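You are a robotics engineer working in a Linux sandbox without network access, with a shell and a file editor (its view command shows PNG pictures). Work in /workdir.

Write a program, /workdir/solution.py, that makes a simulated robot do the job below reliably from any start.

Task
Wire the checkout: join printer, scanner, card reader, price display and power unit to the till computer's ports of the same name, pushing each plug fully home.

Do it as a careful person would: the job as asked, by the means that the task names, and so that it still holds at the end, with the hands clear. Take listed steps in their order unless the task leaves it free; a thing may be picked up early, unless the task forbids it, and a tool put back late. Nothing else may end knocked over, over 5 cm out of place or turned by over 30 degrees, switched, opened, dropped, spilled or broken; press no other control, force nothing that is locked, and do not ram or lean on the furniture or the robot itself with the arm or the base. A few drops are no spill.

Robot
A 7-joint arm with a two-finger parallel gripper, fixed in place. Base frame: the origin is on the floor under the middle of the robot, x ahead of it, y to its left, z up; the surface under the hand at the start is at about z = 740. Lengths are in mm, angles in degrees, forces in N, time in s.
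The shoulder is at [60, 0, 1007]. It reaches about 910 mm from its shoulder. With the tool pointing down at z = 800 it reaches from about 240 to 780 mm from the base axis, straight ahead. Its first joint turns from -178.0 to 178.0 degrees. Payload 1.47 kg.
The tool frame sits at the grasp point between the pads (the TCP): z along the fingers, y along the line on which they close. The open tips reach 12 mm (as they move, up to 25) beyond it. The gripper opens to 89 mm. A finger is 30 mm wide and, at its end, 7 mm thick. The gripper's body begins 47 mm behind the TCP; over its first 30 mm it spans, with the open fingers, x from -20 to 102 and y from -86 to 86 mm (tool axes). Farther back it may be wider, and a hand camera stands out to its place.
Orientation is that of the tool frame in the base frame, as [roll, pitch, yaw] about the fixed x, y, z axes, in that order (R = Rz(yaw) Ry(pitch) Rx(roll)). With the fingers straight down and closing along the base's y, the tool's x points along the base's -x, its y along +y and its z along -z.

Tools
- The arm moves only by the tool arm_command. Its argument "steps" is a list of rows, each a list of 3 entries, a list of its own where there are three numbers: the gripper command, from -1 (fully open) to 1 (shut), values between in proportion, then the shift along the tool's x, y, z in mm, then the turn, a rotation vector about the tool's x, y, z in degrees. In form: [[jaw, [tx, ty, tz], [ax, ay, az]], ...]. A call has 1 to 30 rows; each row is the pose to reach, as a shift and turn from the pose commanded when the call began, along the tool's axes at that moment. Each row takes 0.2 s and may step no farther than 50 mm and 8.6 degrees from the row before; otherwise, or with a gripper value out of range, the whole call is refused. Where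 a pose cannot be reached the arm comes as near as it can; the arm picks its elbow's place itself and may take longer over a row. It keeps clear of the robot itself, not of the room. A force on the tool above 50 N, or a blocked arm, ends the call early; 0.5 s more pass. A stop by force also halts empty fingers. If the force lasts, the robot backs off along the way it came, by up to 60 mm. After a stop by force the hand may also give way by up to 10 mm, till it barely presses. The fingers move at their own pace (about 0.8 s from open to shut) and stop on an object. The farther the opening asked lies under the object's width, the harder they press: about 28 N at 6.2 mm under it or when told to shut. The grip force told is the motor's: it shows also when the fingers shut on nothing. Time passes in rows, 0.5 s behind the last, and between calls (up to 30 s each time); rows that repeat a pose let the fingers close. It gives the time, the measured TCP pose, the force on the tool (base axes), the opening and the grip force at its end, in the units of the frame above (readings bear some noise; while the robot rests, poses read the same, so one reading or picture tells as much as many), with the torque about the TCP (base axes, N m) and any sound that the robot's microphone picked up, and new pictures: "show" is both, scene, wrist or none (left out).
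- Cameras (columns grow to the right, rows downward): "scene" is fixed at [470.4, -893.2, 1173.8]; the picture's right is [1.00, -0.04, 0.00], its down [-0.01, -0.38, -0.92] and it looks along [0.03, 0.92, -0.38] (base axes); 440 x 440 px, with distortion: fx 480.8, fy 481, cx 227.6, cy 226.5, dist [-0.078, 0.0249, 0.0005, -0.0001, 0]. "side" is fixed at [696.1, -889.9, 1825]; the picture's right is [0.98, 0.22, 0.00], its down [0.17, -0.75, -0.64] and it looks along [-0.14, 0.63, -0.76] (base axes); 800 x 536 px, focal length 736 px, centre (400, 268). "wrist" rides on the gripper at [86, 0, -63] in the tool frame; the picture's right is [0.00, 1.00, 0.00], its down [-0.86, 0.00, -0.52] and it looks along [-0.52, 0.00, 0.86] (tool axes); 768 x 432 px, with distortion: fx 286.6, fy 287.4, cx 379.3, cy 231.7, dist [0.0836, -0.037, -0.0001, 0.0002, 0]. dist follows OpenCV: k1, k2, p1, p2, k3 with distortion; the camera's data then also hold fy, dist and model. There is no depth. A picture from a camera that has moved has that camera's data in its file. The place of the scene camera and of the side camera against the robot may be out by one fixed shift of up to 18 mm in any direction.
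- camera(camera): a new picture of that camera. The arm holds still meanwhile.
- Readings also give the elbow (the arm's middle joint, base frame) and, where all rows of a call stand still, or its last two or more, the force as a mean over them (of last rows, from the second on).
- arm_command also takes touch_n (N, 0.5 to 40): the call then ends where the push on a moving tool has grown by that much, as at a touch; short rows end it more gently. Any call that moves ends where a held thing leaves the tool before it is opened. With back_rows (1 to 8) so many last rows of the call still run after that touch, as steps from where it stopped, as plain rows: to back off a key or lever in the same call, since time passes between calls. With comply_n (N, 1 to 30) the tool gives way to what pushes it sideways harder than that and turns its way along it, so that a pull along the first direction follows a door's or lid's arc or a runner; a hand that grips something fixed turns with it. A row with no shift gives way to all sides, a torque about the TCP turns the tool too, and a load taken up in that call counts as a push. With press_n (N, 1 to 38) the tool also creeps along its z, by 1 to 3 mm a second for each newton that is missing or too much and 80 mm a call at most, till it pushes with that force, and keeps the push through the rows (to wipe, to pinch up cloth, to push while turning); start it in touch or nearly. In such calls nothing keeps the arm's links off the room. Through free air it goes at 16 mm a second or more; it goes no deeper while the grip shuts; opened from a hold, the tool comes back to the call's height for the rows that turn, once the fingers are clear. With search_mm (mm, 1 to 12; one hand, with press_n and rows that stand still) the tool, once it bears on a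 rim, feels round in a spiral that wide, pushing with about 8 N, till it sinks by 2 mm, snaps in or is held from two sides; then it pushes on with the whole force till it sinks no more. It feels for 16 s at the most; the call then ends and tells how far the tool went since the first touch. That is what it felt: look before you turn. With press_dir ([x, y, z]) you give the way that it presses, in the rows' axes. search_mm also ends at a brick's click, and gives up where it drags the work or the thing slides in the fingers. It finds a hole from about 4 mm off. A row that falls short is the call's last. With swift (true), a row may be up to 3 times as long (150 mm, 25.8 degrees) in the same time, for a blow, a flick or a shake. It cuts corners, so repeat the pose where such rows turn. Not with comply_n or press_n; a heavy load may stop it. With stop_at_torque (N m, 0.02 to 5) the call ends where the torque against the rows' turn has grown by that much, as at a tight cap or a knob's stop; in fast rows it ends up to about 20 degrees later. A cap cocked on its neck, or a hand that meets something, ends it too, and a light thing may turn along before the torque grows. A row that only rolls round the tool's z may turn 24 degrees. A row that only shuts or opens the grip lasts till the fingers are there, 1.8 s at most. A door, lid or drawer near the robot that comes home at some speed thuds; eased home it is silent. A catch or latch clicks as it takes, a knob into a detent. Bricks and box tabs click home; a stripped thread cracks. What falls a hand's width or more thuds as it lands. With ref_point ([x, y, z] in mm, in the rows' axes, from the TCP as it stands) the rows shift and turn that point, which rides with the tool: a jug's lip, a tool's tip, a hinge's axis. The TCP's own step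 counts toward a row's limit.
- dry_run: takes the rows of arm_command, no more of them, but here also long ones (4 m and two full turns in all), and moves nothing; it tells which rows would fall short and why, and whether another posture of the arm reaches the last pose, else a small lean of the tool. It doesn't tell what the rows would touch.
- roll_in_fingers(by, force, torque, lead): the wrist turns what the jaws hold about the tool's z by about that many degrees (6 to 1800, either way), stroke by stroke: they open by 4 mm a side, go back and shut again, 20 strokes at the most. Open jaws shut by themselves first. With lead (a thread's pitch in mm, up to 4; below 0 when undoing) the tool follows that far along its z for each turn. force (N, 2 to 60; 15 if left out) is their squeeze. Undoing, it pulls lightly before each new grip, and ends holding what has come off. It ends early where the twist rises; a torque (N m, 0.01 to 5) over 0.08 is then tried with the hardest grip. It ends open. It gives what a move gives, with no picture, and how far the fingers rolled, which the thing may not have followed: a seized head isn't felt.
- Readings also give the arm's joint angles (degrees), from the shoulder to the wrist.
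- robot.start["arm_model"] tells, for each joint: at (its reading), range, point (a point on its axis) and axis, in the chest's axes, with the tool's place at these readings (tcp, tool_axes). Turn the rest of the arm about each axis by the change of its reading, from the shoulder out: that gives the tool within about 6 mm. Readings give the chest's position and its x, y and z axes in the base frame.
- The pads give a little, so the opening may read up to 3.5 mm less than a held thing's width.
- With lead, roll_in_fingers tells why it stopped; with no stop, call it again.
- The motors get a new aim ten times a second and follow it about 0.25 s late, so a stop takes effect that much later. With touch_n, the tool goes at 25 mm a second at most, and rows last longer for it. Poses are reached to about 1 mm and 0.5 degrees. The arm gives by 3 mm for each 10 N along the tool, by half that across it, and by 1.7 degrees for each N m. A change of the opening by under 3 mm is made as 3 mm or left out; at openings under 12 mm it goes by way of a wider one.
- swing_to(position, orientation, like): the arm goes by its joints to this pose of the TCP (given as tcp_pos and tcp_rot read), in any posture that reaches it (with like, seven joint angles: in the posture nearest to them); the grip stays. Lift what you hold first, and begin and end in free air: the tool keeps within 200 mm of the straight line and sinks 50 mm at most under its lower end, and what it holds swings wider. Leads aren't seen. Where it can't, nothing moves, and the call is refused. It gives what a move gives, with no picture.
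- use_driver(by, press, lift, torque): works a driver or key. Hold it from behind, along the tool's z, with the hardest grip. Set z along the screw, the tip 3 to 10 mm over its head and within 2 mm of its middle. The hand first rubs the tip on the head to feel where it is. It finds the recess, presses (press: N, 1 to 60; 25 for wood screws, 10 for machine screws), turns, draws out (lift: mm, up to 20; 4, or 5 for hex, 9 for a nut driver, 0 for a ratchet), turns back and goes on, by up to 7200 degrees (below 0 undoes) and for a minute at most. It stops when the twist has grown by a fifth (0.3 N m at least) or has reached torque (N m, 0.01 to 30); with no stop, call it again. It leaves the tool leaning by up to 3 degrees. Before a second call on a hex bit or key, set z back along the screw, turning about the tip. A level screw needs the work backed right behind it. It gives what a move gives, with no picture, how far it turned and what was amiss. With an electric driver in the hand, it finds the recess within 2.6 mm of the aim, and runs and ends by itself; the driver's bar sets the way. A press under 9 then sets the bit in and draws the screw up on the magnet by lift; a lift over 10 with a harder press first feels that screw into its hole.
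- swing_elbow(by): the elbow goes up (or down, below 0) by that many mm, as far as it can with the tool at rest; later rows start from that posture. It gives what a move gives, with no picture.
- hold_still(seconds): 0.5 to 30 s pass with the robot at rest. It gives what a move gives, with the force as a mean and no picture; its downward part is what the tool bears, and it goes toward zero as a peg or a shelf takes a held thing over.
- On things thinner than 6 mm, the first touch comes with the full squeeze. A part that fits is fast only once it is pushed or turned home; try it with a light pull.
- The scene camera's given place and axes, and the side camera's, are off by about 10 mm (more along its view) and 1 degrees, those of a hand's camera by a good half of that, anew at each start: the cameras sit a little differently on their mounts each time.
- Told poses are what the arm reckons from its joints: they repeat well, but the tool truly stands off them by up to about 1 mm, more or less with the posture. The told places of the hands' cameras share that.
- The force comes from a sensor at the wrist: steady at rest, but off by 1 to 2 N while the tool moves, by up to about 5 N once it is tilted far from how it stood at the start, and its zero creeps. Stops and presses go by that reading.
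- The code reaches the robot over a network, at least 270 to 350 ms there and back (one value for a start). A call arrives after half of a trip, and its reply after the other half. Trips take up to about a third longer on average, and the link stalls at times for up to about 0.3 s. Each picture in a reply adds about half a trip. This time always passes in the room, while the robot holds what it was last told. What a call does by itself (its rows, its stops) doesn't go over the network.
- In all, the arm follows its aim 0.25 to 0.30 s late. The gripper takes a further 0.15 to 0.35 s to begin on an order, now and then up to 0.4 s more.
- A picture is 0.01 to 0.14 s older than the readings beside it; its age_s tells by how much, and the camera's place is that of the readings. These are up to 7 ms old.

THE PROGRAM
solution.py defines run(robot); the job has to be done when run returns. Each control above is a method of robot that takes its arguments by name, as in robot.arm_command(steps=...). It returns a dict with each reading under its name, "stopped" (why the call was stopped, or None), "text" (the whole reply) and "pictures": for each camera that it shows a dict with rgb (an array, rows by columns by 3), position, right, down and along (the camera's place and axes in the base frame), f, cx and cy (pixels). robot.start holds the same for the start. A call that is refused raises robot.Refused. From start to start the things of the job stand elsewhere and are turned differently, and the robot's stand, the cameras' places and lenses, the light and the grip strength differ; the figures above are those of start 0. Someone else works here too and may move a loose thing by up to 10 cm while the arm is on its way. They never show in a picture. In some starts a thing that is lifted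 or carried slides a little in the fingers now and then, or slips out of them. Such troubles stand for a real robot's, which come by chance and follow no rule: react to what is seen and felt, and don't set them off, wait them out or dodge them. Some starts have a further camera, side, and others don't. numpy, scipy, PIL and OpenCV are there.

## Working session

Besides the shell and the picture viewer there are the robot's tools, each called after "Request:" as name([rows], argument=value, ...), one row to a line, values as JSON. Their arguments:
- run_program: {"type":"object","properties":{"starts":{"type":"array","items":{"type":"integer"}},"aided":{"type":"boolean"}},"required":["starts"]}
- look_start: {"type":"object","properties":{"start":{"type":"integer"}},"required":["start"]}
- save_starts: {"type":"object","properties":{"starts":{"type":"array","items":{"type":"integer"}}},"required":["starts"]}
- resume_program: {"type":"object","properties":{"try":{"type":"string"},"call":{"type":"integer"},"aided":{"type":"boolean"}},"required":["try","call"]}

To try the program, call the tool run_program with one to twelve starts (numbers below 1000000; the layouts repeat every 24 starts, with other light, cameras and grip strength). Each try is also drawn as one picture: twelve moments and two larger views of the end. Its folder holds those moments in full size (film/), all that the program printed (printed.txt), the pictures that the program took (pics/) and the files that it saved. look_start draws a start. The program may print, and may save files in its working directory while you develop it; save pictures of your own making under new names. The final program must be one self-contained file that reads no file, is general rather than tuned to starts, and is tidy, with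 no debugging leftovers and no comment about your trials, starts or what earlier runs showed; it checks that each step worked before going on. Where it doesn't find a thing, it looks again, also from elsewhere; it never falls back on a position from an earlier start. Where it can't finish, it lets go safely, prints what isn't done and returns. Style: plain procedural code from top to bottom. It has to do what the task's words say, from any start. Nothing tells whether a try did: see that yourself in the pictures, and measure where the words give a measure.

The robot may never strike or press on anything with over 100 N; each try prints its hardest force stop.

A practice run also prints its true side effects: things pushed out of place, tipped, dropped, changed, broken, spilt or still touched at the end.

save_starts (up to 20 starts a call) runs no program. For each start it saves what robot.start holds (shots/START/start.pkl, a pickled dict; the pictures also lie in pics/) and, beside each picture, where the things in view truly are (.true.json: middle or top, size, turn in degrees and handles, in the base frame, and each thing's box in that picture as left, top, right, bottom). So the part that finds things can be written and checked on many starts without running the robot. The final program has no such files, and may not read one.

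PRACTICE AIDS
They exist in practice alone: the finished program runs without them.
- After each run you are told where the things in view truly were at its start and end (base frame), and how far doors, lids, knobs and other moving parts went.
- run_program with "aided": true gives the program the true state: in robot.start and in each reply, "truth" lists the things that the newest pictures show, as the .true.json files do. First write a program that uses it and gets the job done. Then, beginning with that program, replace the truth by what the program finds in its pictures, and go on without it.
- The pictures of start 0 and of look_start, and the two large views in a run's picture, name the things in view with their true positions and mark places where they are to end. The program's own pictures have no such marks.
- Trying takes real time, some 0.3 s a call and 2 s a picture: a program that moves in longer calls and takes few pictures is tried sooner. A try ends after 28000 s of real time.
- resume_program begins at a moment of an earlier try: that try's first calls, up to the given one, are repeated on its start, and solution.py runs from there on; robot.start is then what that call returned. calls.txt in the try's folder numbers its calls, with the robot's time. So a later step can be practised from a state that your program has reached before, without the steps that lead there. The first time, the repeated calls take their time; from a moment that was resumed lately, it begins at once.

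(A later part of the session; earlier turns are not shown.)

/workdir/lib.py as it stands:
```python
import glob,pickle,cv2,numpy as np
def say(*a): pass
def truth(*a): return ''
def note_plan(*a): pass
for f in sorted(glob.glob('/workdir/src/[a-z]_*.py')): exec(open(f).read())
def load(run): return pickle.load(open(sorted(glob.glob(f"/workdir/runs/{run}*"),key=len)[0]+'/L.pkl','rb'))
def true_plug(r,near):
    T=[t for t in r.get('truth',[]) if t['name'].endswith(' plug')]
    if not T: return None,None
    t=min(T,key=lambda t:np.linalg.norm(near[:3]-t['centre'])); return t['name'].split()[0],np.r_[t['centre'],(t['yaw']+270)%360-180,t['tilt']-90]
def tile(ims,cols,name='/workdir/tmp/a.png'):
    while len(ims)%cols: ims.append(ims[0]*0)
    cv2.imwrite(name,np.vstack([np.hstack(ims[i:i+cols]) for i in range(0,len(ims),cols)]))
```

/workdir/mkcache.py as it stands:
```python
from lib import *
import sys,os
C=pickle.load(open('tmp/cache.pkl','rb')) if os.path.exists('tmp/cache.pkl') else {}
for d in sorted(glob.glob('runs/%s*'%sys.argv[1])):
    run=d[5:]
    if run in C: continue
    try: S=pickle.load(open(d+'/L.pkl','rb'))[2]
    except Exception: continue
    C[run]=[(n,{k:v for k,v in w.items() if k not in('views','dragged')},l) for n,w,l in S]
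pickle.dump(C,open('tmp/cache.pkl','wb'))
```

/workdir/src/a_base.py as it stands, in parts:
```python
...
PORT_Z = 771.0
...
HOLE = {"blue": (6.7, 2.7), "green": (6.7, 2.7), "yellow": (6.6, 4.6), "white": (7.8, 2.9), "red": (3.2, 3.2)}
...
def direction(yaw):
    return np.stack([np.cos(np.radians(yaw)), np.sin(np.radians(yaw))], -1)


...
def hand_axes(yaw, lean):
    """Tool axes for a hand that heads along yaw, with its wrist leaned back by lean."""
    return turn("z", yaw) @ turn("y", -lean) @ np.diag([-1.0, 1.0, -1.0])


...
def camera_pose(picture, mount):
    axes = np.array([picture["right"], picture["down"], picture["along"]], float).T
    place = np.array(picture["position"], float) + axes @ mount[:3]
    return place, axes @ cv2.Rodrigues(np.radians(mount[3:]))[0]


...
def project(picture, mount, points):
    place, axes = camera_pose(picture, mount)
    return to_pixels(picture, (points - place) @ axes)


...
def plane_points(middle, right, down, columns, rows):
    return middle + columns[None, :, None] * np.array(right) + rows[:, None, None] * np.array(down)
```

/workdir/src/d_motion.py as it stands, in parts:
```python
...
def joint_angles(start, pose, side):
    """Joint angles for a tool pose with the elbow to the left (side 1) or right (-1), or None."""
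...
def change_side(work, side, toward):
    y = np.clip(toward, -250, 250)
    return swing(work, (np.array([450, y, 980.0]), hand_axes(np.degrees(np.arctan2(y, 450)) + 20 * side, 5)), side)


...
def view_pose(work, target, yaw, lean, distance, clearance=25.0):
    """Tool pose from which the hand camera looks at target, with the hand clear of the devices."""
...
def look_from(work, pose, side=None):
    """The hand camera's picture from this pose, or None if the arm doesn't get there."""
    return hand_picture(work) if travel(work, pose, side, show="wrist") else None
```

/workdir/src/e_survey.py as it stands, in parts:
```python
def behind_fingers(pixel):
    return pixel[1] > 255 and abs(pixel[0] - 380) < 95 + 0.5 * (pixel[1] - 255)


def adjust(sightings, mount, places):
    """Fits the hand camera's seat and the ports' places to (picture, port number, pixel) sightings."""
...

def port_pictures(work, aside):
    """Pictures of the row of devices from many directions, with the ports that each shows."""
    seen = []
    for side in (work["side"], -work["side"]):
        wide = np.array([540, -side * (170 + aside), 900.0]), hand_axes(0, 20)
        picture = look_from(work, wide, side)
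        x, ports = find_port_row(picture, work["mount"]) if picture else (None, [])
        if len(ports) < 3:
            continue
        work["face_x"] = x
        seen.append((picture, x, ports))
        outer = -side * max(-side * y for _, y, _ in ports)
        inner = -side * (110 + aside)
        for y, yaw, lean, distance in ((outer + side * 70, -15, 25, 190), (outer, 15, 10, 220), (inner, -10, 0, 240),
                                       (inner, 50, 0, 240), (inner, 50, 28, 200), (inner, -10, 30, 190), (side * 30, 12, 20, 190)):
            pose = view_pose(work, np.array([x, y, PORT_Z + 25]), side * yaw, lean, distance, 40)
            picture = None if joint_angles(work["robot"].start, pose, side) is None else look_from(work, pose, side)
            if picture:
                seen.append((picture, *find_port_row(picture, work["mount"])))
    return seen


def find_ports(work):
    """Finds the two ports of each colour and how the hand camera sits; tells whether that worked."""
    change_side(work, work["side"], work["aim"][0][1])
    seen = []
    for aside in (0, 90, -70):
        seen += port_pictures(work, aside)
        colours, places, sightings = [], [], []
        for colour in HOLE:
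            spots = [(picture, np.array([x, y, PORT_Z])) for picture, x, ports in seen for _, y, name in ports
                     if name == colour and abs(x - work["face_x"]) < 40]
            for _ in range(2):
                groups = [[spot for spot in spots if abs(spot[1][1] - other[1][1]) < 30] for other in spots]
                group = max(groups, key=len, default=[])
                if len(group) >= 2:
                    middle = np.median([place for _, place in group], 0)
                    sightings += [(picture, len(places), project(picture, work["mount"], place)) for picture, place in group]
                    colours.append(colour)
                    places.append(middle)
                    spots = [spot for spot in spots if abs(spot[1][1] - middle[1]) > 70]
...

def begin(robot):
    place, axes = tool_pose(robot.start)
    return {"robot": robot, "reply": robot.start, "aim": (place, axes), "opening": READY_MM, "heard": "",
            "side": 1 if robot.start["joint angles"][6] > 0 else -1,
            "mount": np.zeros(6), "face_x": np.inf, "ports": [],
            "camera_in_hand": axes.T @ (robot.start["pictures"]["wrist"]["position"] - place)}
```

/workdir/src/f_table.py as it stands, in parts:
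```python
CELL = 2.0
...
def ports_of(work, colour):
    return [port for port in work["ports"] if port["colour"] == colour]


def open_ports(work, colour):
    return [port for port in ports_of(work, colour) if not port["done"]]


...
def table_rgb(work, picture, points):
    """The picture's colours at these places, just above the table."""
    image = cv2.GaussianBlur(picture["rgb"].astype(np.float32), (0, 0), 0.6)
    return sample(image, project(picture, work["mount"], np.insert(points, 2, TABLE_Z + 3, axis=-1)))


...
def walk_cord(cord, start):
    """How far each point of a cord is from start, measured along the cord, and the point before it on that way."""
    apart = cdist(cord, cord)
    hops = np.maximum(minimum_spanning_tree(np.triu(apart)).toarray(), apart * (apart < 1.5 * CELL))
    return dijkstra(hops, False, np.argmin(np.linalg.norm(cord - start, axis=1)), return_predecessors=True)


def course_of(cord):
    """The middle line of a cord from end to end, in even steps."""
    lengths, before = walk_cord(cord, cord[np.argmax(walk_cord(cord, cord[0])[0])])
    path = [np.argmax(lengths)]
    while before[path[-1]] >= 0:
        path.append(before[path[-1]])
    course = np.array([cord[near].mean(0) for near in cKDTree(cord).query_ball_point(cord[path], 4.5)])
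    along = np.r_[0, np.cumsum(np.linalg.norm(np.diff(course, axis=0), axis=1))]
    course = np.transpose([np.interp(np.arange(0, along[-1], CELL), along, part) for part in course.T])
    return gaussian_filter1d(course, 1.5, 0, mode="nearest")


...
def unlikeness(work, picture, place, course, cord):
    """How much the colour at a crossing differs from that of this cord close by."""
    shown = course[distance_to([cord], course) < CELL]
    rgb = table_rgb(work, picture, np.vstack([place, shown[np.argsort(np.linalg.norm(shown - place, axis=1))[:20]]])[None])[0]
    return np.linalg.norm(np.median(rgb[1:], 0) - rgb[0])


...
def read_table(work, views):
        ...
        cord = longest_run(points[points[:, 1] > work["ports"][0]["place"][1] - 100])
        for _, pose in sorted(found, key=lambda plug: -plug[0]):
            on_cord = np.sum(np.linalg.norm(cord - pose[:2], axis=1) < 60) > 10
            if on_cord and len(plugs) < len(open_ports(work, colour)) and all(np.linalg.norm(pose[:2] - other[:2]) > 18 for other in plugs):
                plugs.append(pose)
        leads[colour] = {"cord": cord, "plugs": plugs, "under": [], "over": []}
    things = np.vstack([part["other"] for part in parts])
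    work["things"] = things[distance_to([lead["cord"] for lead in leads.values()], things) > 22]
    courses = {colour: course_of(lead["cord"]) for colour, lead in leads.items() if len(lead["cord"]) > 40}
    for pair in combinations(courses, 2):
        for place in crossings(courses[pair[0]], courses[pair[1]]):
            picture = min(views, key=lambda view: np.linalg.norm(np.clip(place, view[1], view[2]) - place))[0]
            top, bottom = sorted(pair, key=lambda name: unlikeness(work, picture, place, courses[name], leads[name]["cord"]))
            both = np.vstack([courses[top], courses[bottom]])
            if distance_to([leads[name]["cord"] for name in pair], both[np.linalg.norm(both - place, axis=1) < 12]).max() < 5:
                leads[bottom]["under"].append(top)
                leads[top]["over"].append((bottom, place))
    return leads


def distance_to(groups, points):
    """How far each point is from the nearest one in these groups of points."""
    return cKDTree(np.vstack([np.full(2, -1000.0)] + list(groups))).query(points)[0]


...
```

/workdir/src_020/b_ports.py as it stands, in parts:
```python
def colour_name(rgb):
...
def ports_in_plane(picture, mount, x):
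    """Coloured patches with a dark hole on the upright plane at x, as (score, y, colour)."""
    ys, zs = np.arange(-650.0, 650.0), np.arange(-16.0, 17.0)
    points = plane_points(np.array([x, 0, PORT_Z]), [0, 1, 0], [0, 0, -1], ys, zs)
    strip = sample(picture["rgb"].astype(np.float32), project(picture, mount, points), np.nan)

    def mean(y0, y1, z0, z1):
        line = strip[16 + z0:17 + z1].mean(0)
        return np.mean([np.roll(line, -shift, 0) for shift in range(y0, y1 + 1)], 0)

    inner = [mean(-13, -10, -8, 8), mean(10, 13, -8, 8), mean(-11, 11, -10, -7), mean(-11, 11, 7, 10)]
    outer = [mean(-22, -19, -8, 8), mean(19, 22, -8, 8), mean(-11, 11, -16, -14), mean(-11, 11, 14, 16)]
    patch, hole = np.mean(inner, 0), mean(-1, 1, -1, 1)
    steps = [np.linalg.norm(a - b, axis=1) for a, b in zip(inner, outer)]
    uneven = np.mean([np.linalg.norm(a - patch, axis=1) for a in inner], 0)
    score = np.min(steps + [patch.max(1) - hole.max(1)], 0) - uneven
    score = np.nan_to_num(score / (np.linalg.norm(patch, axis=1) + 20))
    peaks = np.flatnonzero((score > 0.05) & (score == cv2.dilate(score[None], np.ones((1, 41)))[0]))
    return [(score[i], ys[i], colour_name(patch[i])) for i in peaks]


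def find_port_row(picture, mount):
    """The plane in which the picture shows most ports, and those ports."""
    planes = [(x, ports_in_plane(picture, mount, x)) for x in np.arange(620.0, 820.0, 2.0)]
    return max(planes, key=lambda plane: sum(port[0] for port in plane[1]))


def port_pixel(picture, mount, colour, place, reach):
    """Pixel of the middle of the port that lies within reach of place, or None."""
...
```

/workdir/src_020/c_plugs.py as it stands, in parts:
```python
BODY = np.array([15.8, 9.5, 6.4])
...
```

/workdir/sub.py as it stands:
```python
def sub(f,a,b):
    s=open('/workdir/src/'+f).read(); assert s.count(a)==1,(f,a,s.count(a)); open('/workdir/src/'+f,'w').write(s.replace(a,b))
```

View /workdir/tmp/a.png

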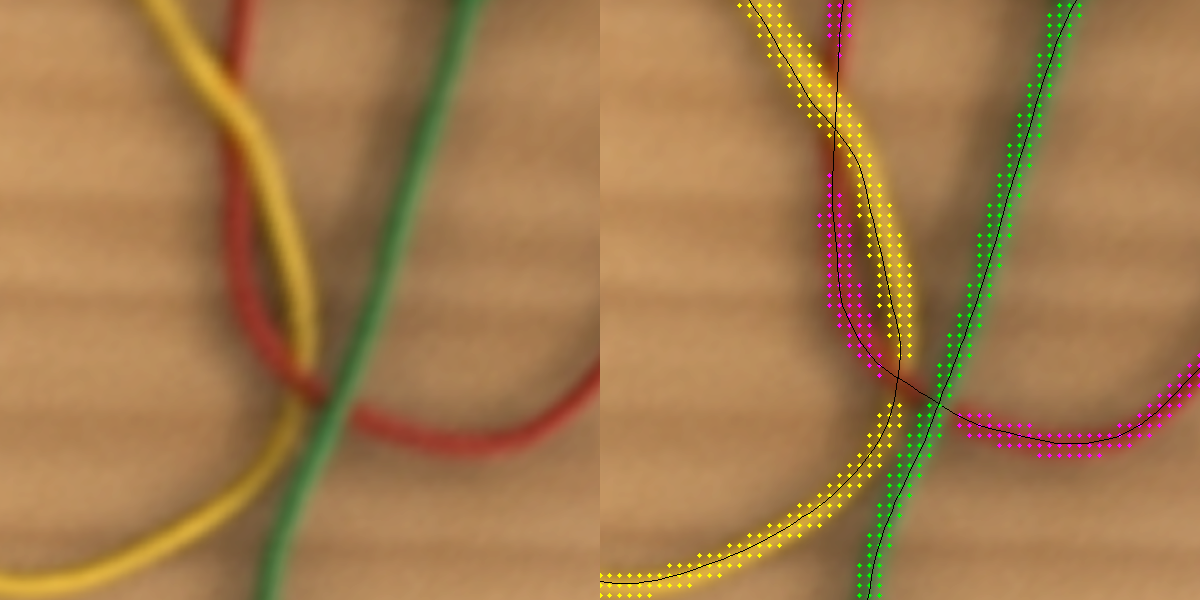

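```bash
cd /workdir && python3 - <<'EOF'
from sub import sub
sub('f_table.py','''def course_of(cord):
    """The middle line of a cord from end to end, in even steps."""
    lengths, before = walk_cord(cord, cord[np.argmax(walk_cord(cord, cord[0])[0])])
    path = [np.argmax(lengths)]
''','''def course_of(cord, ends):
    """The middle line of a cord in even steps, between its ends as far as they are known."""
    lengths, before = walk_cord(cord, ends[0] if ends else cord[np.argmax(walk_cord(cord, cord[0])[0])])
    path = [np.argmin(np.linalg.norm(cord - ends[1], axis=1)) if len(ends) > 1 else np.argmax(lengths)]
''')
sub('f_table.py','''np.arange(0, along[-1], CELL), along''','''np.arange(0, along[-1] + 2 * CELL, CELL), along''')
sub('f_table.py','''    courses = {colour: course_of(lead["cord"]) for colour, lead in leads.items() if len(lead["cord"]) > 40}
''','''    note_crossings(work, leads, views)
    return leads


def note_crossings(work, leads, views):
    """Notes for each lead which others lie on it, and where it lies on others."""
    courses = {}
    for colour, lead in leads.items():
        ends = [port["place"][:2] for port in ports_of(work, colour) if port["done"]]
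        ends += [plug[:2] + BODY[0] * direction(plug[3]) for plug in lead["plugs"]]
        if len(lead["cord"]) > 40:
            courses[colour] = course_of(lead["cord"], ends)
''')
sub('f_table.py','''.max() < 5:
                leads[bottom]["under"].append(top)
                leads[top]["over"].append((bottom, place))
    return leads
''','''.max() < 11:
                leads[bottom]["under"].append(top)
                leads[top]["over"].append((bottom, place))
''')
sub('f_table.py','''    shown = course[distance_to([cord], course) < CELL]
    rgb = table_rgb(work, picture, np.vstack([place, shown[np.argsort(np.linalg.norm(shown - place, axis=1))[:20]]])[None])[0]
''','''    shown = np.argsort(np.linalg.norm(course - place, axis=1) + 100 * (distance_to([cord], course) > CELL))[:20]
    rgb = table_rgb(work, picture, np.vstack([place, course[shown]])[None])[0]
''')
EOF
cat > t_cross.py <<'EOF'
from lib import *
import sys,time
from multiprocessing import Pool
def f(run):
    out=[]
    for k,(n,w,l) in enumerate(load(run)[2][:4]):
        if l is None: continue
        new={c:dict(v,under=[],over=[]) for c,v in l.items()}; note_crossings(w,new,w['views'])
        sig=lambda L:sorted(t[0]+'/'+c[0] for c in L for t in L[c]['under'] if open_ports(w,c))
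        if sig(l)!=sig(new): out.append('%s:%d %s -> %s'%(run,k+1,' '.join(sig(l)),' '.join(sig(new))))
    return out
with Pool(2) as P:
    for o in P.map(f,[d[5:] for d in sorted(glob.glob('runs/01[89]*')+glob.glob('runs/02*'))]): 
        for x in o: print(x)
EOF
OMP_NUM_THREADS=1 python3 t_cross.py
cat > t_surv2.py <<'EOF'
from lib import *
import sys
L,W,S,_=load(sys.argv[1]); n,w,_=S[0]
for i,(name,kw,r) in enumerate(L[:n]):
    if r.get('pictures'):
        x,ports=find_port_row(r['pictures']['wrist'],np.zeros(6)); print(i,np.round(r['tcp_pos']),x,' '.join('%s%d'%(c[0],y) for s,y,c in ports))
EOF
python3 t_surv2.py 020_start14 | head -19
```

```text
018_start12:2 g/w r/y r/y w/g -> g/w r/y r/y r/y w/g
018_start13:2 g/r r/y -> g/r r/y y/r
018_start13:4 r/y -> r/y y/r
018_start7:3 r/y w/g -> r/y w/g y/r
018_start7:4 r/y w/g -> r/y w/g y/r
019_start1:2 g/r r/y -> g/r r/y y/r
019_start1:3 r/y -> r/y y/r
019_start1:4 r/y -> 
019_start12:2 g/w r/y r/y w/g -> g/w r/y r/y r/y w/g
019_start12:3 r/y r/y w/g -> r/y r/y r/y w/g
020_start37:2 y/r -> g/r r/y y/r
020_start37:3 r/y y/r -> g/r r/y y/r
020_start37:4 r/g r/y -> g/r
1 [540. 170. 900.] 716.0 r-134 w-87 y-40 g6 b51 g152
2 [643.  64. 875.] 716.0 w-86 y-39 g7 b53 g151
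3 [647. 168. 908.] 714.0 y-229 r-135 w-88 y-45 g2 b48 g149
4 [629.  97. 932.] 716.0 r-132 w-86 y-43 g4 b50
5 [611. 192. 932.] 708.0 w-121 g11 b59 g156 b287
6 [636. 188. 877.] 710.0 w-331 y-232 r-133 w-87 g7 b52 g149 b283
7 [642.  97. 870.] 716.0 w-90 y-41 g3 b51 g150
8 [643. -16. 880.] 712.0 y-226 r-133 w-84 y-40 g6 b53 g153
11 [ 539. -170.  900.] 710.0 y-226 r-133 w-85 y-41 g6 b52 g151
12 [ 637. -138.  875.] 712.0 w-370 w-328 y-228 r-132 w-84 y-40 g8
13 [ 641. -243.  908.] 712.0 y-226 r-131 w-83 y-40 g7 b53
14 [623. -98. 932.] 712.0 y-227 r-131 w-85 y-41 g5 b52
15 [ 605. -193.  933.] 718.0 w-326 y-229 r-127 w-79
16 [ 632. -188.  877.] 716.0 y-225 r-131 w-82 y-35 g12 b58
17 [636. -98. 870.] 712.0 y-228 r-133 w-84 y-37 g8 b53
18 [637.  16. 879.] 716.0 r-132 w-86 y-41 g7 b52
19 [ 540. -260.  900.] 708.0 y-233 r-131 w-87 y-38 g8 b51
20 [ 635. -146.  875.] 712.0 w-331 y-229 r-130 w-85 y-40 g8
21 [ 639. -250.  908.] 712.0 y-226 r-131 w-85 y-39 g7
```

```bash
cd /workdir && python3 - <<'EOF'
from lib import *
L,W,S,_=load('020_start14')
ims=[L[i][2]['pictures']['wrist']['rgb'][60:260,:,::-1] for i in (1,11,13,15,19,21)]
tile(ims,2)
EOF
python3 t_surv2.py 020_start14 | tail -31 | cut -c1-90 | grep -e r-4 -e b28
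```

```text
23 [ 603. -283.  933.] 718.0 r-425 w-327 y-224
33 [613. 282. 933.] 708.0 w-32 g156 b283
34 [639. 278. 877.] 710.0 y-230 w-87 y-41 g5 b47 g149 b285
35 [644. 188. 870.] 716.0 g1 b53 g149 b286
41 [613. 123. 932.] 708.0 w-187 y-32 g8 b55 g157 b289
48 [ 642. -243.  875.] 712.0 r-429 w-330 y-227 r-131 w-83
```

View /workdir/tmp/a.png

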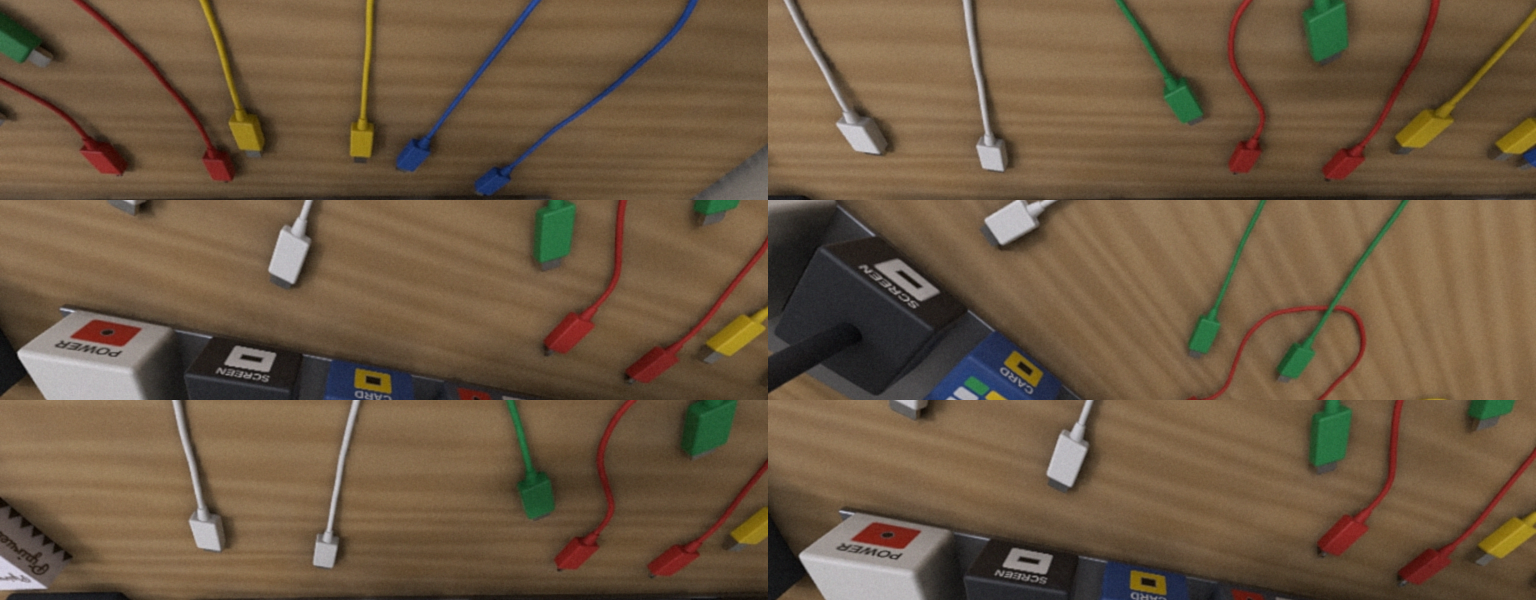

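```bash
cd /workdir && python3 - <<'EOF'
from sub import sub
sub('b_ports.py','''as (score, y, colour)."""''','''as (score, place, colour)."""''')
sub('b_ports.py','''    return [(score[i], ys[i], colour_name(patch[i])) for i in peaks]''','''    return [(score[i], np.array([x, ys[i], PORT_Z]), colour_name(patch[i])) for i in peaks]''')
sub('b_ports.py','''    """The plane in which the picture shows most ports, and those ports."""
    planes = [(x, ports_in_plane(picture, mount, x)) for x in np.arange(620.0, 820.0, 2.0)]
    return max(planes, key=lambda plane: sum(port[0] for port in plane[1]))
''','''    """The ports in and close to the plane in which the picture shows most of them, as (place, colour)."""
    planes = [ports_in_plane(picture, mount, x) for x in np.arange(620.0, 820.0, 2.0)]
    best = int(np.argmax([sum(port[0] for port in plane) for plane in planes]))
    ports = []
    for _, place, colour in sorted(sum(planes[max(0, best - 7):best + 8], []), key=lambda port: -port[0]):
        if all(abs(place[1] - other[1]) > 30 for other, _ in ports):
            ports.append((place, colour))
    return ports
''')
EOF
cat > mksurv.py <<'EOF'
from lib import *
import os
os.makedirs('tmp/surv',exist_ok=True)
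for d in sorted(glob.glob('runs/01[89]*')+glob.glob('runs/02*')):
    f='tmp/surv/'+d[5:]+'.pkl'
    if os.path.exists(f) or not os.path.exists(d+'/L.pkl'): continue
    L,W,S,_=pickle.load(open(d+'/L.pkl','rb'))
    if not S or S[0][2] is not None: continue
    pickle.dump(([r['pictures']['wrist'] for _,_,r in L[:19] if r.get('pictures')],S[0][1]),open(f,'wb'))
EOF
python3 mksurv.py; cat > t_surv3.py <<'EOF'
from lib import *
from multiprocessing import Pool
def f(fn):
    pics,w=pickle.load(open(fn,'rb')); cnt=np.zeros(10,int); false=[]
    for p in pics:
        for place,c in find_port_row(p,np.zeros(6)):
            m=[i for i,q in enumerate(w['ports']) if q['colour']==c and abs(q['place'][1]-place[1])<20 and abs(q['place'][0]-place[0])<25]
            if m: cnt[m[0]]+=1
            else: false.append('%s%d'%(c[0],place[1]-w['ports'][5]['place'][1]))
    return '%s %s %s %s'%(fn[9:-4],w['mount'].round(1),cnt,' '.join(sorted(false)))
with Pool(2) as P: print('\n'.join(P.map(f,sorted(glob.glob('tmp/surv/*')))))
EOF
OMP_NUM_THREADS=1 python3 t_surv3.py | tr -s ' '
```

```text
018_start12 [-0.5 -1.5 2.4 -0.3 -0.1 -0.3] [ 8 9 12 12 13 13 13 11 10 7] w-115 w-134 w-142 w-207 w-329 w-77 w105 w234 w314
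018_start13 [ 1.6 -1.9 2.6 -0.2 -0.1 -0.2] [ 4 7 8 10 13 12 11 13 12 8] w-327 w-82 w129 w223 w235 w330
018_start15 [-2.7 1.2 2.6 -0.1 0.4 0.5] [ 7 9 13 13 14 13 12 11 10 7] w-137 w-149 w-181 w-327 w-335 w-90 w236 w299
018_start16 [ 6. 0.6 12.7 -0.4 0.3 -0.1] [ 3 6 8 8 10 11 10 13 12 8] g25 r-112 r-113 r-409 w-100 w-311 w-350 w-71 w150 w212 w228 w230 w311 y-21
018_start18 [-2.7 1.4 -0.1 0.2 -0.1 0.3] [ 4 7 8 8 13 12 10 13 11 8] w-322 w-326 w-329 w-75 w125 w132 w237 w322
018_start5 [-0.8 4.4 0.4 -0.6 0.4 0.5] [ 7 9 13 12 11 9 8 9 6 3] g10 g161 g167 g23 r-358 w-202 w-249 w-253 w-265 w-317 w-319 w-329 w-332 w-335 w219 w224 w227 w48 y-23 y-37
018_start6 [ 0. 4.9 -1.6 0.4 -0.5 0. ] [ 5 8 8 10 13 12 11 13 10 8] w-143 w-245 w-316 w-330 w224 w232 w241 w322 y36
018_start7 [ 5. -3.8 10.5 -0.5 0.5 0.5] [ 4 6 8 10 11 14 13 11 10 7] r-116 r-120 r-408 r-420 w-137 w-141 w-195 w-311 w-319 w-322 w-67 w-67 w-68 w227 w232 w235 w303 w95 y-215 y-224
019_start1 [-4.1 0.1 -5.8 0.2 1. -0.6] [ 7 8 11 12 11 13 12 10 8 7] g24 w-118 w-146 w-190 w-201 w-338 w-636 w-78 w19 w220 w299 w85
019_start10 [-1. -0.7 -7.8 -0.6 -0.3 -0.1] [ 4 9 8 9 12 13 13 13 10 8] r-367 r-70 r-72 w-25 w-257 w-346 w-7 w224 w229 w295 y-163
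019_start12 [-0.5 -1.5 2.4 -0.3 -0.2 -0.3] [ 7 9 12 12 13 13 13 11 10 7] w-114 w-132 w-142 w-205 w-332 w-76 w233 w315
019_start2 [ 1.9 -3.6 -5. 0.1 -0. 0.2] [ 4 7 8 10 13 12 13 13 12 8] w-105 w-138 w-140 w-337 w-339 w123 w156 w205 w237 w243 w321
019_start3 [ 4.7 -6. 4. 0. -0.2 0.1] [ 3 4 7 9 11 11 12 13 12 8] r-120 w-126 w-133 w-313 w-314 w-327 w-347 w-348 w-72 w241 w246 w350 y-216 y-23
019_start4 [ 1.8 -4.3 11.8 0.3 0.2 -0.1] [ 1 3 5 6 9 8 9 10 11 7] b340 b69 b70 g16 g18 g224 g24 r-123 r-141 r-414 w-311 w-320 w-358 w-76 w-83 w247 w251 w252 w253 w373 y-210 y-218 y-245 y-25 y-28 y-31
019_start7 [ 5.6 -3.9 10.5 -0.6 0.4 0.5] [ 4 6 8 11 11 12 12 11 10 7] b70 g17 r-114 r-116 r-409 r-420 w-140 w-198 w-311 w-318 w-320 w-67 w-80 w-81 w123 w209 w227 w232 w320 w90 y-214 y-224 y-32
019_start9 [ 1.7 -2. 10.1 -0.5 0.3 -0.5] [ 7 9 12 11 13 13 11 11 9 6] w-124 w-128 w-140 w-147 w-217 w-248 w-331 w-356 w-554 w-611 w101 w141 w232 w234 w245 w319 w77
020_start11 [-5.2 4.6 1.8 0.5 -0.2 0.1] [ 7 8 11 12 12 12 9 11 8 6] w-108 w-121 w-138 w-146 w-330 w-72 w231 w254 w331 w45
020_start14 [ 4.6 -2.4 1.8 -0.4 0.1 0.7] [ 4 8 10 13 15 14 15 14 13 8] r-408 w-337 w-400 w-84 w214 w233 w237 w297
020_start17 [-8. 7. -4.2 -0. -0.5 -0.3] [ 3 6 5 9 8 10 10 12 10 8] b117 g67 g74 r-346 r-360 r-362 r-56 r-57 r-63 w-12 w-14 w-142 w-18 w-22 w-239 w-256 w-258 w244 w288 y-146 y-146 y-163 y-167 y-169 y23 y28 y31 y34
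020_start19 [-4.4 -1.5 15.1 -0.2 0.3 0.2] [ 5 8 11 12 11 10 10 11 8 7] g213 g22 g67 r-408 w-137 w-25 w-257 w-324 w109 w12 w123 w242 w245 w330 y-213 y-26
020_start21 [-3.4 -4. 22.6 -0.1 -0.3 0.4] [1 4 5 8 8 7 7 7 7 3] b115 b120 b124 b342 b345 b351 b361 b67 g11 g212 g214 g220 g233 g245 g66 g69 g73 r-123 r-132 r-409 r-411 w-317 w-319 w-351 w-70 w-75 w259 w260 w372 y-166 y-214 y-234 y-24 y-37 y20 y21 y21
020_start25 [-0.6 3.4 10.8 0. -0.3 -0.5] [ 5 8 13 13 14 15 13 13 9 6] b-122 g214 w-142 w-164 w-332 w233 w245 w359 w59 w91
020_start29 [ 1. 9.5 -13.3 0. 0.1 -0.2] [ 5 10 12 10 8 9 6 6 3 1] b277 b292 b293 b66 b66 b71 g132 g14 g156 g157 g161 g168 g24 g24 g24 g25 g4 r-113 r-338 r-356 r-365 w-239 w-240 w-251 w-263 w-313 w-317 w-318 w-320 w-606 w-71 w-73 w-82 w213 w216 w247 w45 y-20 y-213 y-31 y-41
020_start37 [ 1.1 -1.3 -0.8 0. -0.3 0.2] [ 4 7 8 10 13 12 10 13 12 8] w-143 w-333 w-77 w126 w215 w235 w243 w322
```

```bash
cd /workdir && python3 - <<'EOF'
s=open('src/e_survey.py').read()
a=s.index('def port_pictures('); b=s.index('def begin(')
s=s[:a]+'''def port_pictures(work, aside):
    """Pictures of the row of devices from many directions."""
    pictures = []
    for side in (work["side"], -work["side"]):
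        picture = look_from(work, (np.array([540, -side * (170 + aside), 900.0]), hand_axes(0, 20)), side)
        row = np.array([place for place, colour in (find_port_row(picture, work["mount"]) if picture else []) if colour != "white"])
        if len(row) < 3:
            continue
        work["face_x"] = np.median(row[:, 0])
        pictures.append(picture)
        outer, inner = -side * np.max(-side * row[:, 1]), -side * (110 + aside)
        for y, yaw, lean, distance in ((outer + side * 70, -15, 25, 190), (outer, 15, 10, 220), (inner, -10, 0, 240),
                                       (inner, 50, 0, 240), (inner, 50, 28, 200), (inner, -10, 30, 190), (side * 30, 12, 20, 190)):
            pose = view_pose(work, np.array([work["face_x"], y, PORT_Z + 25]), side * yaw, lean, distance, 40)
            picture = None if joint_angles(work["robot"].start, pose, side) is None else look_from(work, pose, side)
            pictures += [picture] if picture else []
    return pictures


def agreed_ports(pictures, mount, face_x):
    """For each colour, the two places where most pictures show a port: their colours, places and sightings."""
    rows = [(picture, *port) for picture in pictures for port in find_port_row(picture, mount)]
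    colours, places, sightings = [], [], []
    for colour in HOLE:
        spots = [(picture, place) for picture, place, name in rows if name == colour and abs(place[0] - face_x) < 45]
        for _ in range(2):
            group = max(([spot for spot in spots if abs(spot[1][1] - other[1][1]) < 25] for other in spots), key=len, default=[])
            if len(group) >= 2:
                sightings += [(picture, len(places), project(picture, mount, place)) for picture, place in group]
                colours.append(colour)
                places.append(np.median([place for _, place in group], 0))
                spots = [spot for spot in spots if abs(spot[1][1] - places[-1][1]) > 70]
    return colours, np.array(places), sightings


def locate_ports(work, pictures):
    """Fits the two ports of each colour and the hand camera's seat to the pictures; tells whether all of it agrees."""
    mount = np.zeros(6)
    for _ in range(2):
        colours, places, sightings = agreed_ports(pictures, mount, work["face_x"])
        if len(places) < 6:
            return False
        mount, places, error = adjust(sightings, mount, places)
    for reach in (4, 2.5):
        sightings = []
        for picture in pictures:
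            eye = camera_pose(picture, mount)[0]
            for number, (colour, place) in enumerate(zip(colours, places)):
                if np.linalg.norm(place - eye) < 380 and not behind_fingers(project(picture, mount, place)):
                    pixel = port_pixel(picture, mount, colour, place, reach)
                    sightings += [] if pixel is None else [(picture, number, pixel)]
        mount, places, error = adjust(sightings, mount, places)
    counts = np.bincount([number for _, number, _ in sightings], minlength=2 * len(HOLE))
    say('survey', counts, error)
    if error > 0.6 or counts.min() < 2:
        return False
    work["mount"], work["face_x"] = mount, places[:, 0].min()
    work["ports"] = [{"colour": colours[i], "place": places[i], "done": False, "gap": None} for i in np.argsort(places[:, 1])]
    return True


def find_ports(work):
    """Looks along the row of devices, from other places if need be, till all ports are found."""
    change_side(work, work["side"], work["aim"][0][1])
    pictures = []
    for aside in (0, 90, -70):
        pictures += port_pictures(work, aside)
        if locate_ports(work, pictures):
            return True
    return False


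'''+s[b:]
open('src/e_survey.py','w').write(s)
EOF
cat > t_surv4.py <<'EOF'
import lib
from lib import *
from multiprocessing import Pool
def f(fn):
    pics,w=pickle.load(open(fn,'rb')); out=[]
    lib.say=lambda *a: out.extend(a[1:])
    row=np.array([p for p,c in find_port_row(pics[0],np.zeros(6)) if c!='white'])
    w2={'face_x':np.median(row[:,0])}; fx=w2['face_x']; ok=locate_ports(w2,pics)
    d=np.abs(np.array([p['place'] for p in w2['ports']])-[p['place'] for p in w['ports']]).max(0).round(1) if ok else ''
    return '%s %s %s %.2f %s %d %s'%(fn[9:-4],ok,out[0],out[1],d,fx,row[:,1].min()-w['ports'][0]['place'][1].round())
with Pool(2) as P: print('\n'.join(P.map(f,sorted(glob.glob('tmp/surv/*')))))
EOF
time OMP_NUM_THREADS=1 python3 t_surv4.py | tr -s ' '
```

```text
018_start12 True [7 5 5 6 8 6 8 7 6 5] 0.27 [0.1 0. 0. ] 711 202.0
018_start13 False [8 7 7 8 8 6 6 5 5 1] 0.33 714 -1.0
018_start15 True [ 7 6 7 6 10 7 9 7 6 5] 0.13 [0. 0. 0.] 706 -3.0
018_start16 False [9 7 7 8 8 6 5 5 5 1] 0.12 710 -19.0
018_start18 False [7 8 7 8 8 5 6 5 5 1] 0.23 712 5.0
018_start5 False [6 1 6 4 9 6 7 7 7 5] 0.31 698 205.0
018_start6 True [7 8 9 7 7 6 6 5 4 2] 0.20 [0. 0. 0.] 706 307.0
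018_start7 True [ 7 6 9 6 10 5 10 7 5 5] 0.22 [0. 0.1 0. ] 714 -20.0
019_start1 True [7 4 6 7 5 7 8 7 8 6] 0.24 [0.1 0. 0.1] 711 202.0
019_start10 True [7 7 9 7 6 6 6 4 6 2] 0.24 [0. 0.1 0.1] 706 313.0
019_start12 True [7 5 5 6 8 6 8 7 6 5] 0.26 [0.1 0. 0.1] 711 202.0
019_start2 False [7 7 8 7 7 6 6 5 5 1] 0.20 720 292.0
019_start3 False [8 7 7 8 8 6 5 5 5 1] 0.21 726 -18.0
019_start4 False [10 7 7 8 6 6 5 4 3 1] 0.18 730 -27.0
019_start7 True [ 7 6 6 6 8 5 10 8 7 5] 0.17 [0.1 0.1 0.1] 714 -20.0
019_start9 True [7 5 5 7 5 7 8 7 8 6] 0.15 [0.1 0.1 0. ] 718 -8.0
020_start11 True [7 4 5 7 5 7 8 6 8 6] 0.18 [0.1 0. 0. ] 710 207.0
020_start14 False [ 8 7 12 7 10 7 10 6 6 1] 0.21 716 285.0
020_start17 True [7 8 8 6 7 6 6 6 6 2] 0.18 [0.1 0.1 0. ] 700 26.0
020_start19 True [7 6 6 6 6 8 8 7 5 5] 0.26 [0. 0.1 0. ] 720 174.0
020_start21 False [7 7 5 8 8 6 6 5 5 1] 0.30 726 -22.0
020_start25 True [ 9 5 9 7 9 7 12 7 10 4] 0.14 [0. 0. 0.] 712 -1.0
020_start29 False [7 1 7 4 8 7 7 8 7 5] 0.21 694 213.0
020_start37 False [7 7 7 8 8 6 6 5 5 1] 0.13 714 -1.0
real	3m27.236s
user	4m29.275s
sys	2m16.759s
```

```bash
cd /workdir && python3 - <<'EOF'
from sub import sub
sub('e_survey.py','counts.min() < 2','counts.min() == 0')
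EOF
sed -n '/== step 14 /,/== step 18 /p' runs/020_start37/log.txt | grep -v '  push' | cut -c1-170;  sed -n '/== step 21 /,/== step 31 /p' runs/020_start37/log.txt | grep -v '  push' | cut -c1-130; python3 maps.py 0.6 3 020_start37:21,22,23,29,30,31,32,35,36
```

```text
== step 14 call 192 g:(460,-174,8)(439,-146,-28) y:(426,-228,24) w:(612,-280,-5)(603,-376,-8) r:(514,-135,-1)(470,-302,-42) g/y r/y r/w y/r
plan green [439.2 -146.1 746.5 -27.6] 156.32 True (15, 0, -1)
  hover [440.3 -146.7 746.6 -28.5 -0.9 0.4] 0.68 1.0850738
  fits [51 39 43.9 36.6 34.1 31.7 31.9]
  hold [-1.9 -0 26.9] 15.80 [-2.9 1 25.1] 12.23 [668 122.9 804.9 3.5] [674 122 809 0 19]
  #201 [675.1, 156.6, 792.4] F [0.4, -0.1, -0.8] w 19.30 stopped in row 6: the force on the tool changed by as much as was asked; the commanded pose now lies on the row's
  in [14.2 -1.4 2.6] [0.4, -0.1, -0.8]
  #223 [694.2, 159.5, 792.8] F [-7.0, 1.9, -1.6] w 18.70 the tool went since the first touch: [0.0, 1.1, 7.5]
  #239 [628.5, 155.9, 785.0] F [-0.1, -0.4, 0.9] w 18.70 stopped in row 3: the force on the tool changed by as much as was asked; the commanded pose now lies on the row's
== step 15 call 248 g:(486,-174,-100)(654,138,-30) y:(413,-208,34)(341,-179,42) w:(612,-280,-5)(603,-376,-8) r:(525,-121,-44)(470,-298,-50) g/b r/w g/r y/r
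plan green [485.9 -174 746.5 -100.3] 12.46 True (15, 0, -1)
  hover [486.2 -176.9 745.8 -98.2 -0.9 0.1] 1.00 1.4
  fits [107.1 92.7 95.1 92.7 97.6 56.1 92.7]
  hold [-2.1 -0 25.2] 16.11 [-3.6 1.4 25.1] 13.81 [668.7 47.2 804.1 2.5] [665 46 804 0 1]
  in [3 -0.6 0.3] [-8.5, -1.4, 1.4]
  #261 [689.1, 11.5, 794.3] F [-9.0, -1.2, -0.1] w 19.30 heard: snap
  gap green -0.48 0.51 0.92753977 -2.00 1.0
== step 16 call 272 g:(659,152,-24) y:(413,-208,34)(341,-179,42) w:(612,-280,-5)(603,-376,-8) r:(526,-121,-38)(470,-298,-50) g/b r/w y/r
plan green [659 151.8 746.5 -23.5] 156.32 True (15, 0, -1)
  hover [660.8 148.3 748.1 -27.6 2 0.4] 0.78 1.3372138
  fits [104.7 73.2 73.2 78 87.8 85.4 44.5]
  hold [-3.2 -0 24.6] 12.88 [1.2 1.4 20.4] 0.29 [662.2 123.3 805.9 12.6] [660 122 806 0 13]
== step 17 call 288 g:(634,157,-2) y:(413,-208,35)(341,-179,42) w:(611,-280,-5)(602,-376,-8) r:(526,-121,-39)(470,-298,-50) g/b r/w y/r
plan green [633.9 156.6 746.5 -1.8] 156.32 True (15, 0, -1)
  hover [634.5 156.9 746.3 -3.5 1.6 -0] 1.00 1.347493
  fits [99.8 90.2 92.7 73.2 68.3 68.3 92.7]
  hold [-2.3 0 25.1] 13.25 [-3.6 1.2 25.3] 12.07 [668.2 123.1 803.4 1.1] [665 122 804 0 -1]
  in [4.2 -0.5 0.6] [-10.0, -2.1, 0.3]
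  #300 [690.0, 155.3, 794.2] F [-9.0, -0.8, -0.8] w 18.70 heard: snap
  gap green 0.17 0.54 0.9023568 -2.00 1.0
== step 18 call 311 y:(413,-208,34)(341,-179,43) w:(612,-280,-6)(603,-376,-8) r:(470,-298,-50)(526,-121,-39) g/b r/w y/r
== step 21 call 389 y:(443,-213,35)(342,-179,44) r:(551,-228,-1) g/b r/w r/w y/r
tug red [551.1 -228.1] [497.1 -224.9 765.1] [-42.5 73.6]
  cord True 2.90
== step 22 call 404 y:(442,-176,48)(341,-178,46) g/b r/w
== step 23 call 410 y:(442,-177,46) r:(518,-137,17) g/b r/w
tug red [518.4 -136.7] [475.8 -132 765.1] [-27.5 47.6]
  #413 [476.4, -133.4, 769.3] F [-0.2, 0.3, 1.1] w 19.60 stopped in row 3: the force on the tool changed by as much as was asked; 
  cord False 19.60
== step 24 call 422 y:(341,-177,46)(442,-176,49) g/b r/w
== step 25 call 428 y:(442,-178,39) r:(519,-142,8) g/b r/w
tug red [519.2 -141.6] [475.9 -132.3 765.1] [-27.5 47.6]
  #431 [476.7, -134.0, 769.0] F [0.5, 0.0, 0.5] w 19.60 stopped in row 3: the force on the tool changed by as much as was asked; t
  cord False 19.60
== step 26 call 440 y:(341,-177,47)(441,-176,50) g/b r/w
tug red [514.8 -144] [493.9 -124.1 765.1] [-42.1 35.4]
  #443 [493.6, -126.8, 776.6] F [-0.6, 0.3, 0.7] w 19.60 stopped in row 3: the force on the tool changed by as much as was asked; 
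  cord False 19.60
== step 27 call 452 y:(441,-176,54) r:(519,-144,10) g/b r/w
tug red [518.6 -144] [483.9 -128.8 765.1] [-27.5 47.6]
  #455 [483.7, -129.5, 769.7] F [-0.6, -0.2, 0.2] w 19.60 stopped in row 3: the force on the tool changed by as much as was asked;
  cord False 19.60
== step 28 call 464 y:(341,-177,47)(441,-176,50) g/b r/w
== step 29 call 470 y:(441,-175,53) r:(521,-146,6) g/b r/w
plan red [521.1 -146.1 746.5 5.5] -419.96 True (20, 0, 1)
  hover [529.3 -147.7 746.8 9.7 0.6 0.1] 0.47 1.0166668
  lay flat -48
== step 30 call 486 y:(341,-177,47)(441,-175,52) r:(524,-157,5) g/b r/w
tug red [524 -156.8] [487.9 -126.2 765.1] [-42.1 35.4]
  cord True 2.90
  #491 [445.1, -90.7, 767.6] F [0.4, -0.1, -0.6] w 2.90 heard: pop
  gap white -1.36 0.98 1.1440592 -2.00 0.5750602
  gap red 1.60 0.05 0.118412375 -2.00 0.0
  gap white -0.43 0.93 1.2543082 -2.00 1.0
  gap red 0.22 0.03 0.05928418 -2.00 0.0
  gap red -2.00 0.03 0.24777257 -2.00 0.0
  gap red -2.39 0.03 0.27721876 -2.00 0.0
  reopened red -125.18 None
  gap green 0.07 0.63 1.0850527 -2.00 1.0
  gap blue 0.51 0.60 1.04552 -2.00 1.0
  gap green -0.02 0.63 0.9265821 -2.00 1.0
  gap blue -0.47 0.63 1.0083681 -2.00 0.9685936
== step 31 call 510 y:(341,-177,48)(436,-149,58) r:(653,-116,-7)(521,-139,15) g/b r/w
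```

View /workdir/tmp/a.png

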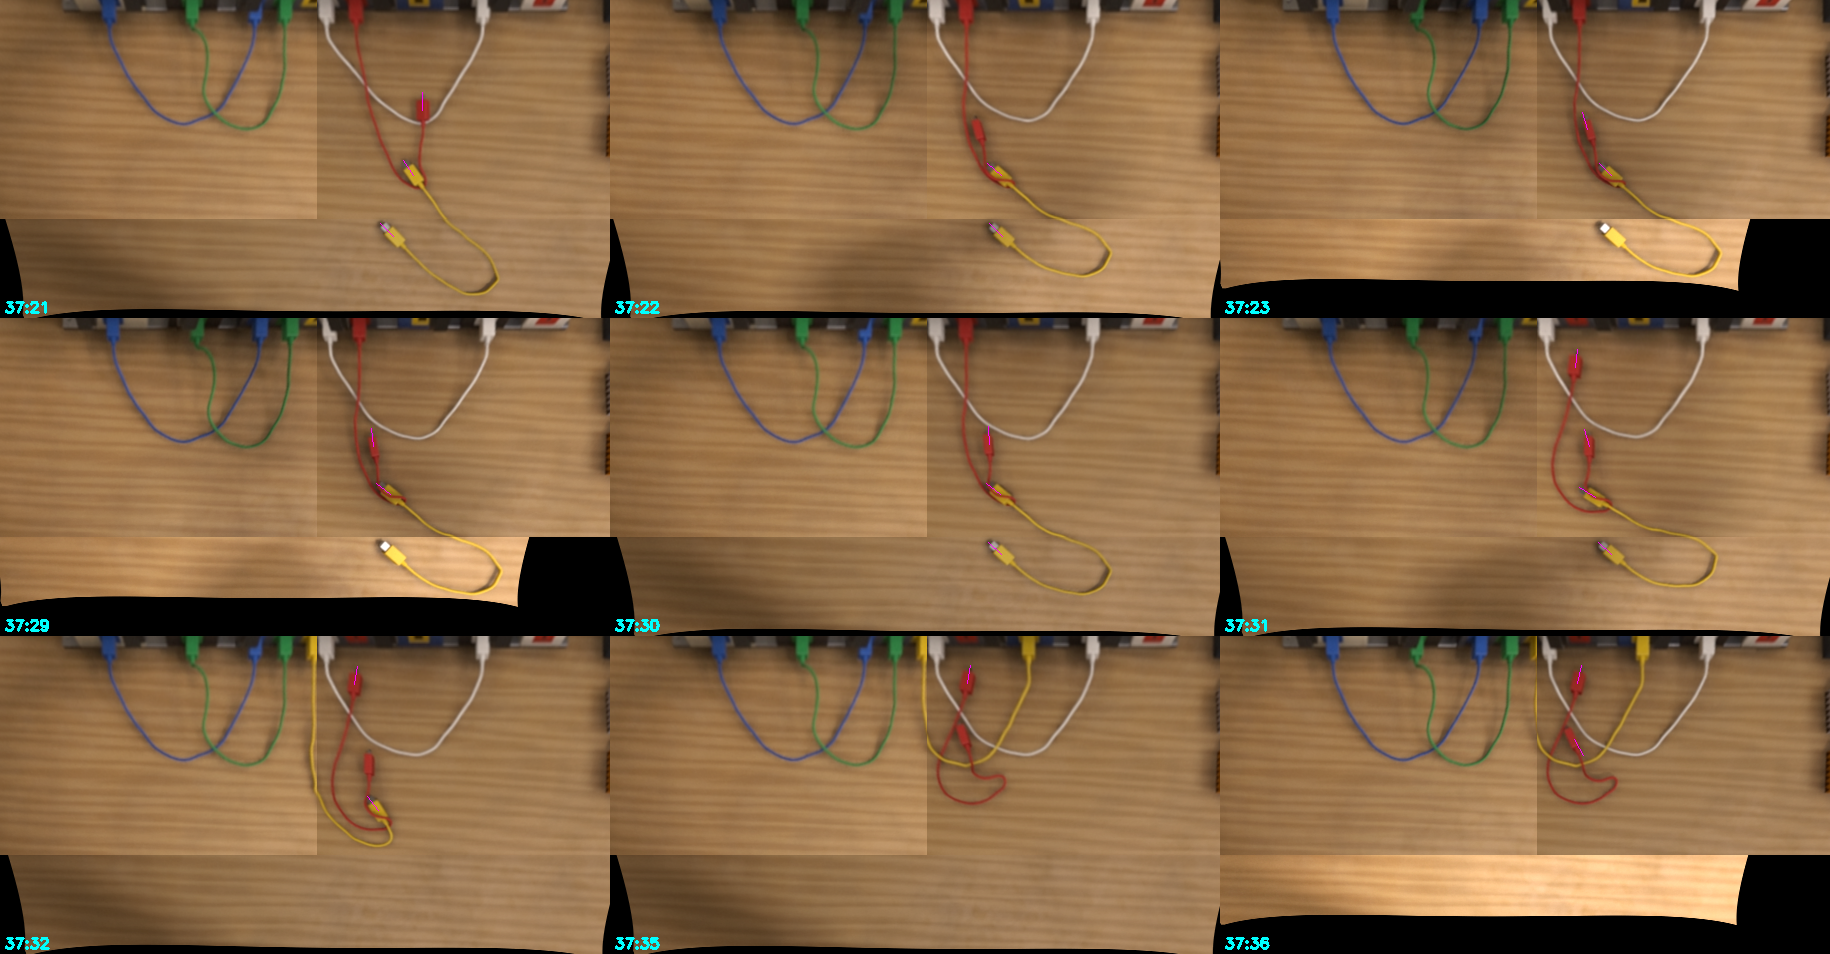

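```bash
cd /workdir && python3 mkcache.py 02 && python3 - <<'EOF'
from lib import *
import re,os
args=[]
for d in sorted(glob.glob('runs/01[89]*')+glob.glob('runs/02*')):
    if '018_start7' in d: continue
    last=None
    for l in open(d+'/log.txt'):
        if l.startswith('== step'): k=int(l.split()[2])
        if l.startswith('tug'):
            x,y=[float(v) for v in re.findall(r'-?[\d.]+',l)[:2]]
            if last is None or np.hypot(x-last[0],y-last[1])>20: args.append('%s:%d:%d:%d'%(d[5:],k,x,y))
            last=x,y
print(args)
ims=[]
for a in args:
    run,k,x,y=a.split(':'); n,w,l=load(run)[2][int(k)-1]; c=np.array([float(x),float(y)])
    p=min(w['views'],key=lambda v:np.linalg.norm(np.clip(c,v[1],v[2])-c))[0]
    s=np.arange(60,-60,-1/2.5); pts=plane_points(np.r_[c,743],[0,1,0],[1,0,0],s,s)
    im=cv2.remap(p['rgb'],*project(p,w['mount'],pts).astype(np.float32).transpose(2,0,1),cv2.INTER_CUBIC)[...,::-1]
    ims.append(np.clip(im*1.3,0,255).astype(np.uint8))
tile(ims,5)
EOF
```

```text
['018_start13:10:453:-262', '018_start13:18:498:-79', '018_start15:5:571:-13', '018_start15:7:578:-98', '018_start15:8:531:-29', '018_start6:5:524:-51', '018_start6:7:577:-124', '018_start6:8:524:-81', '018_start6:13:684:-82', '019_start1:7:404:-59', '019_start1:16:586:-9', '019_start1:21:572:-45', '019_start7:9:673:-147', '020_start14:15:535:-83', '020_start17:5:583:-140', '020_start37:10:516:-129', '020_start37:13:508:-158', '020_start37:21:551:-228', '020_start37:23:518:-136', '020_start37:32:443:-153', '020_start37:33:502:-147', '020_start37:35:568:-112']
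```

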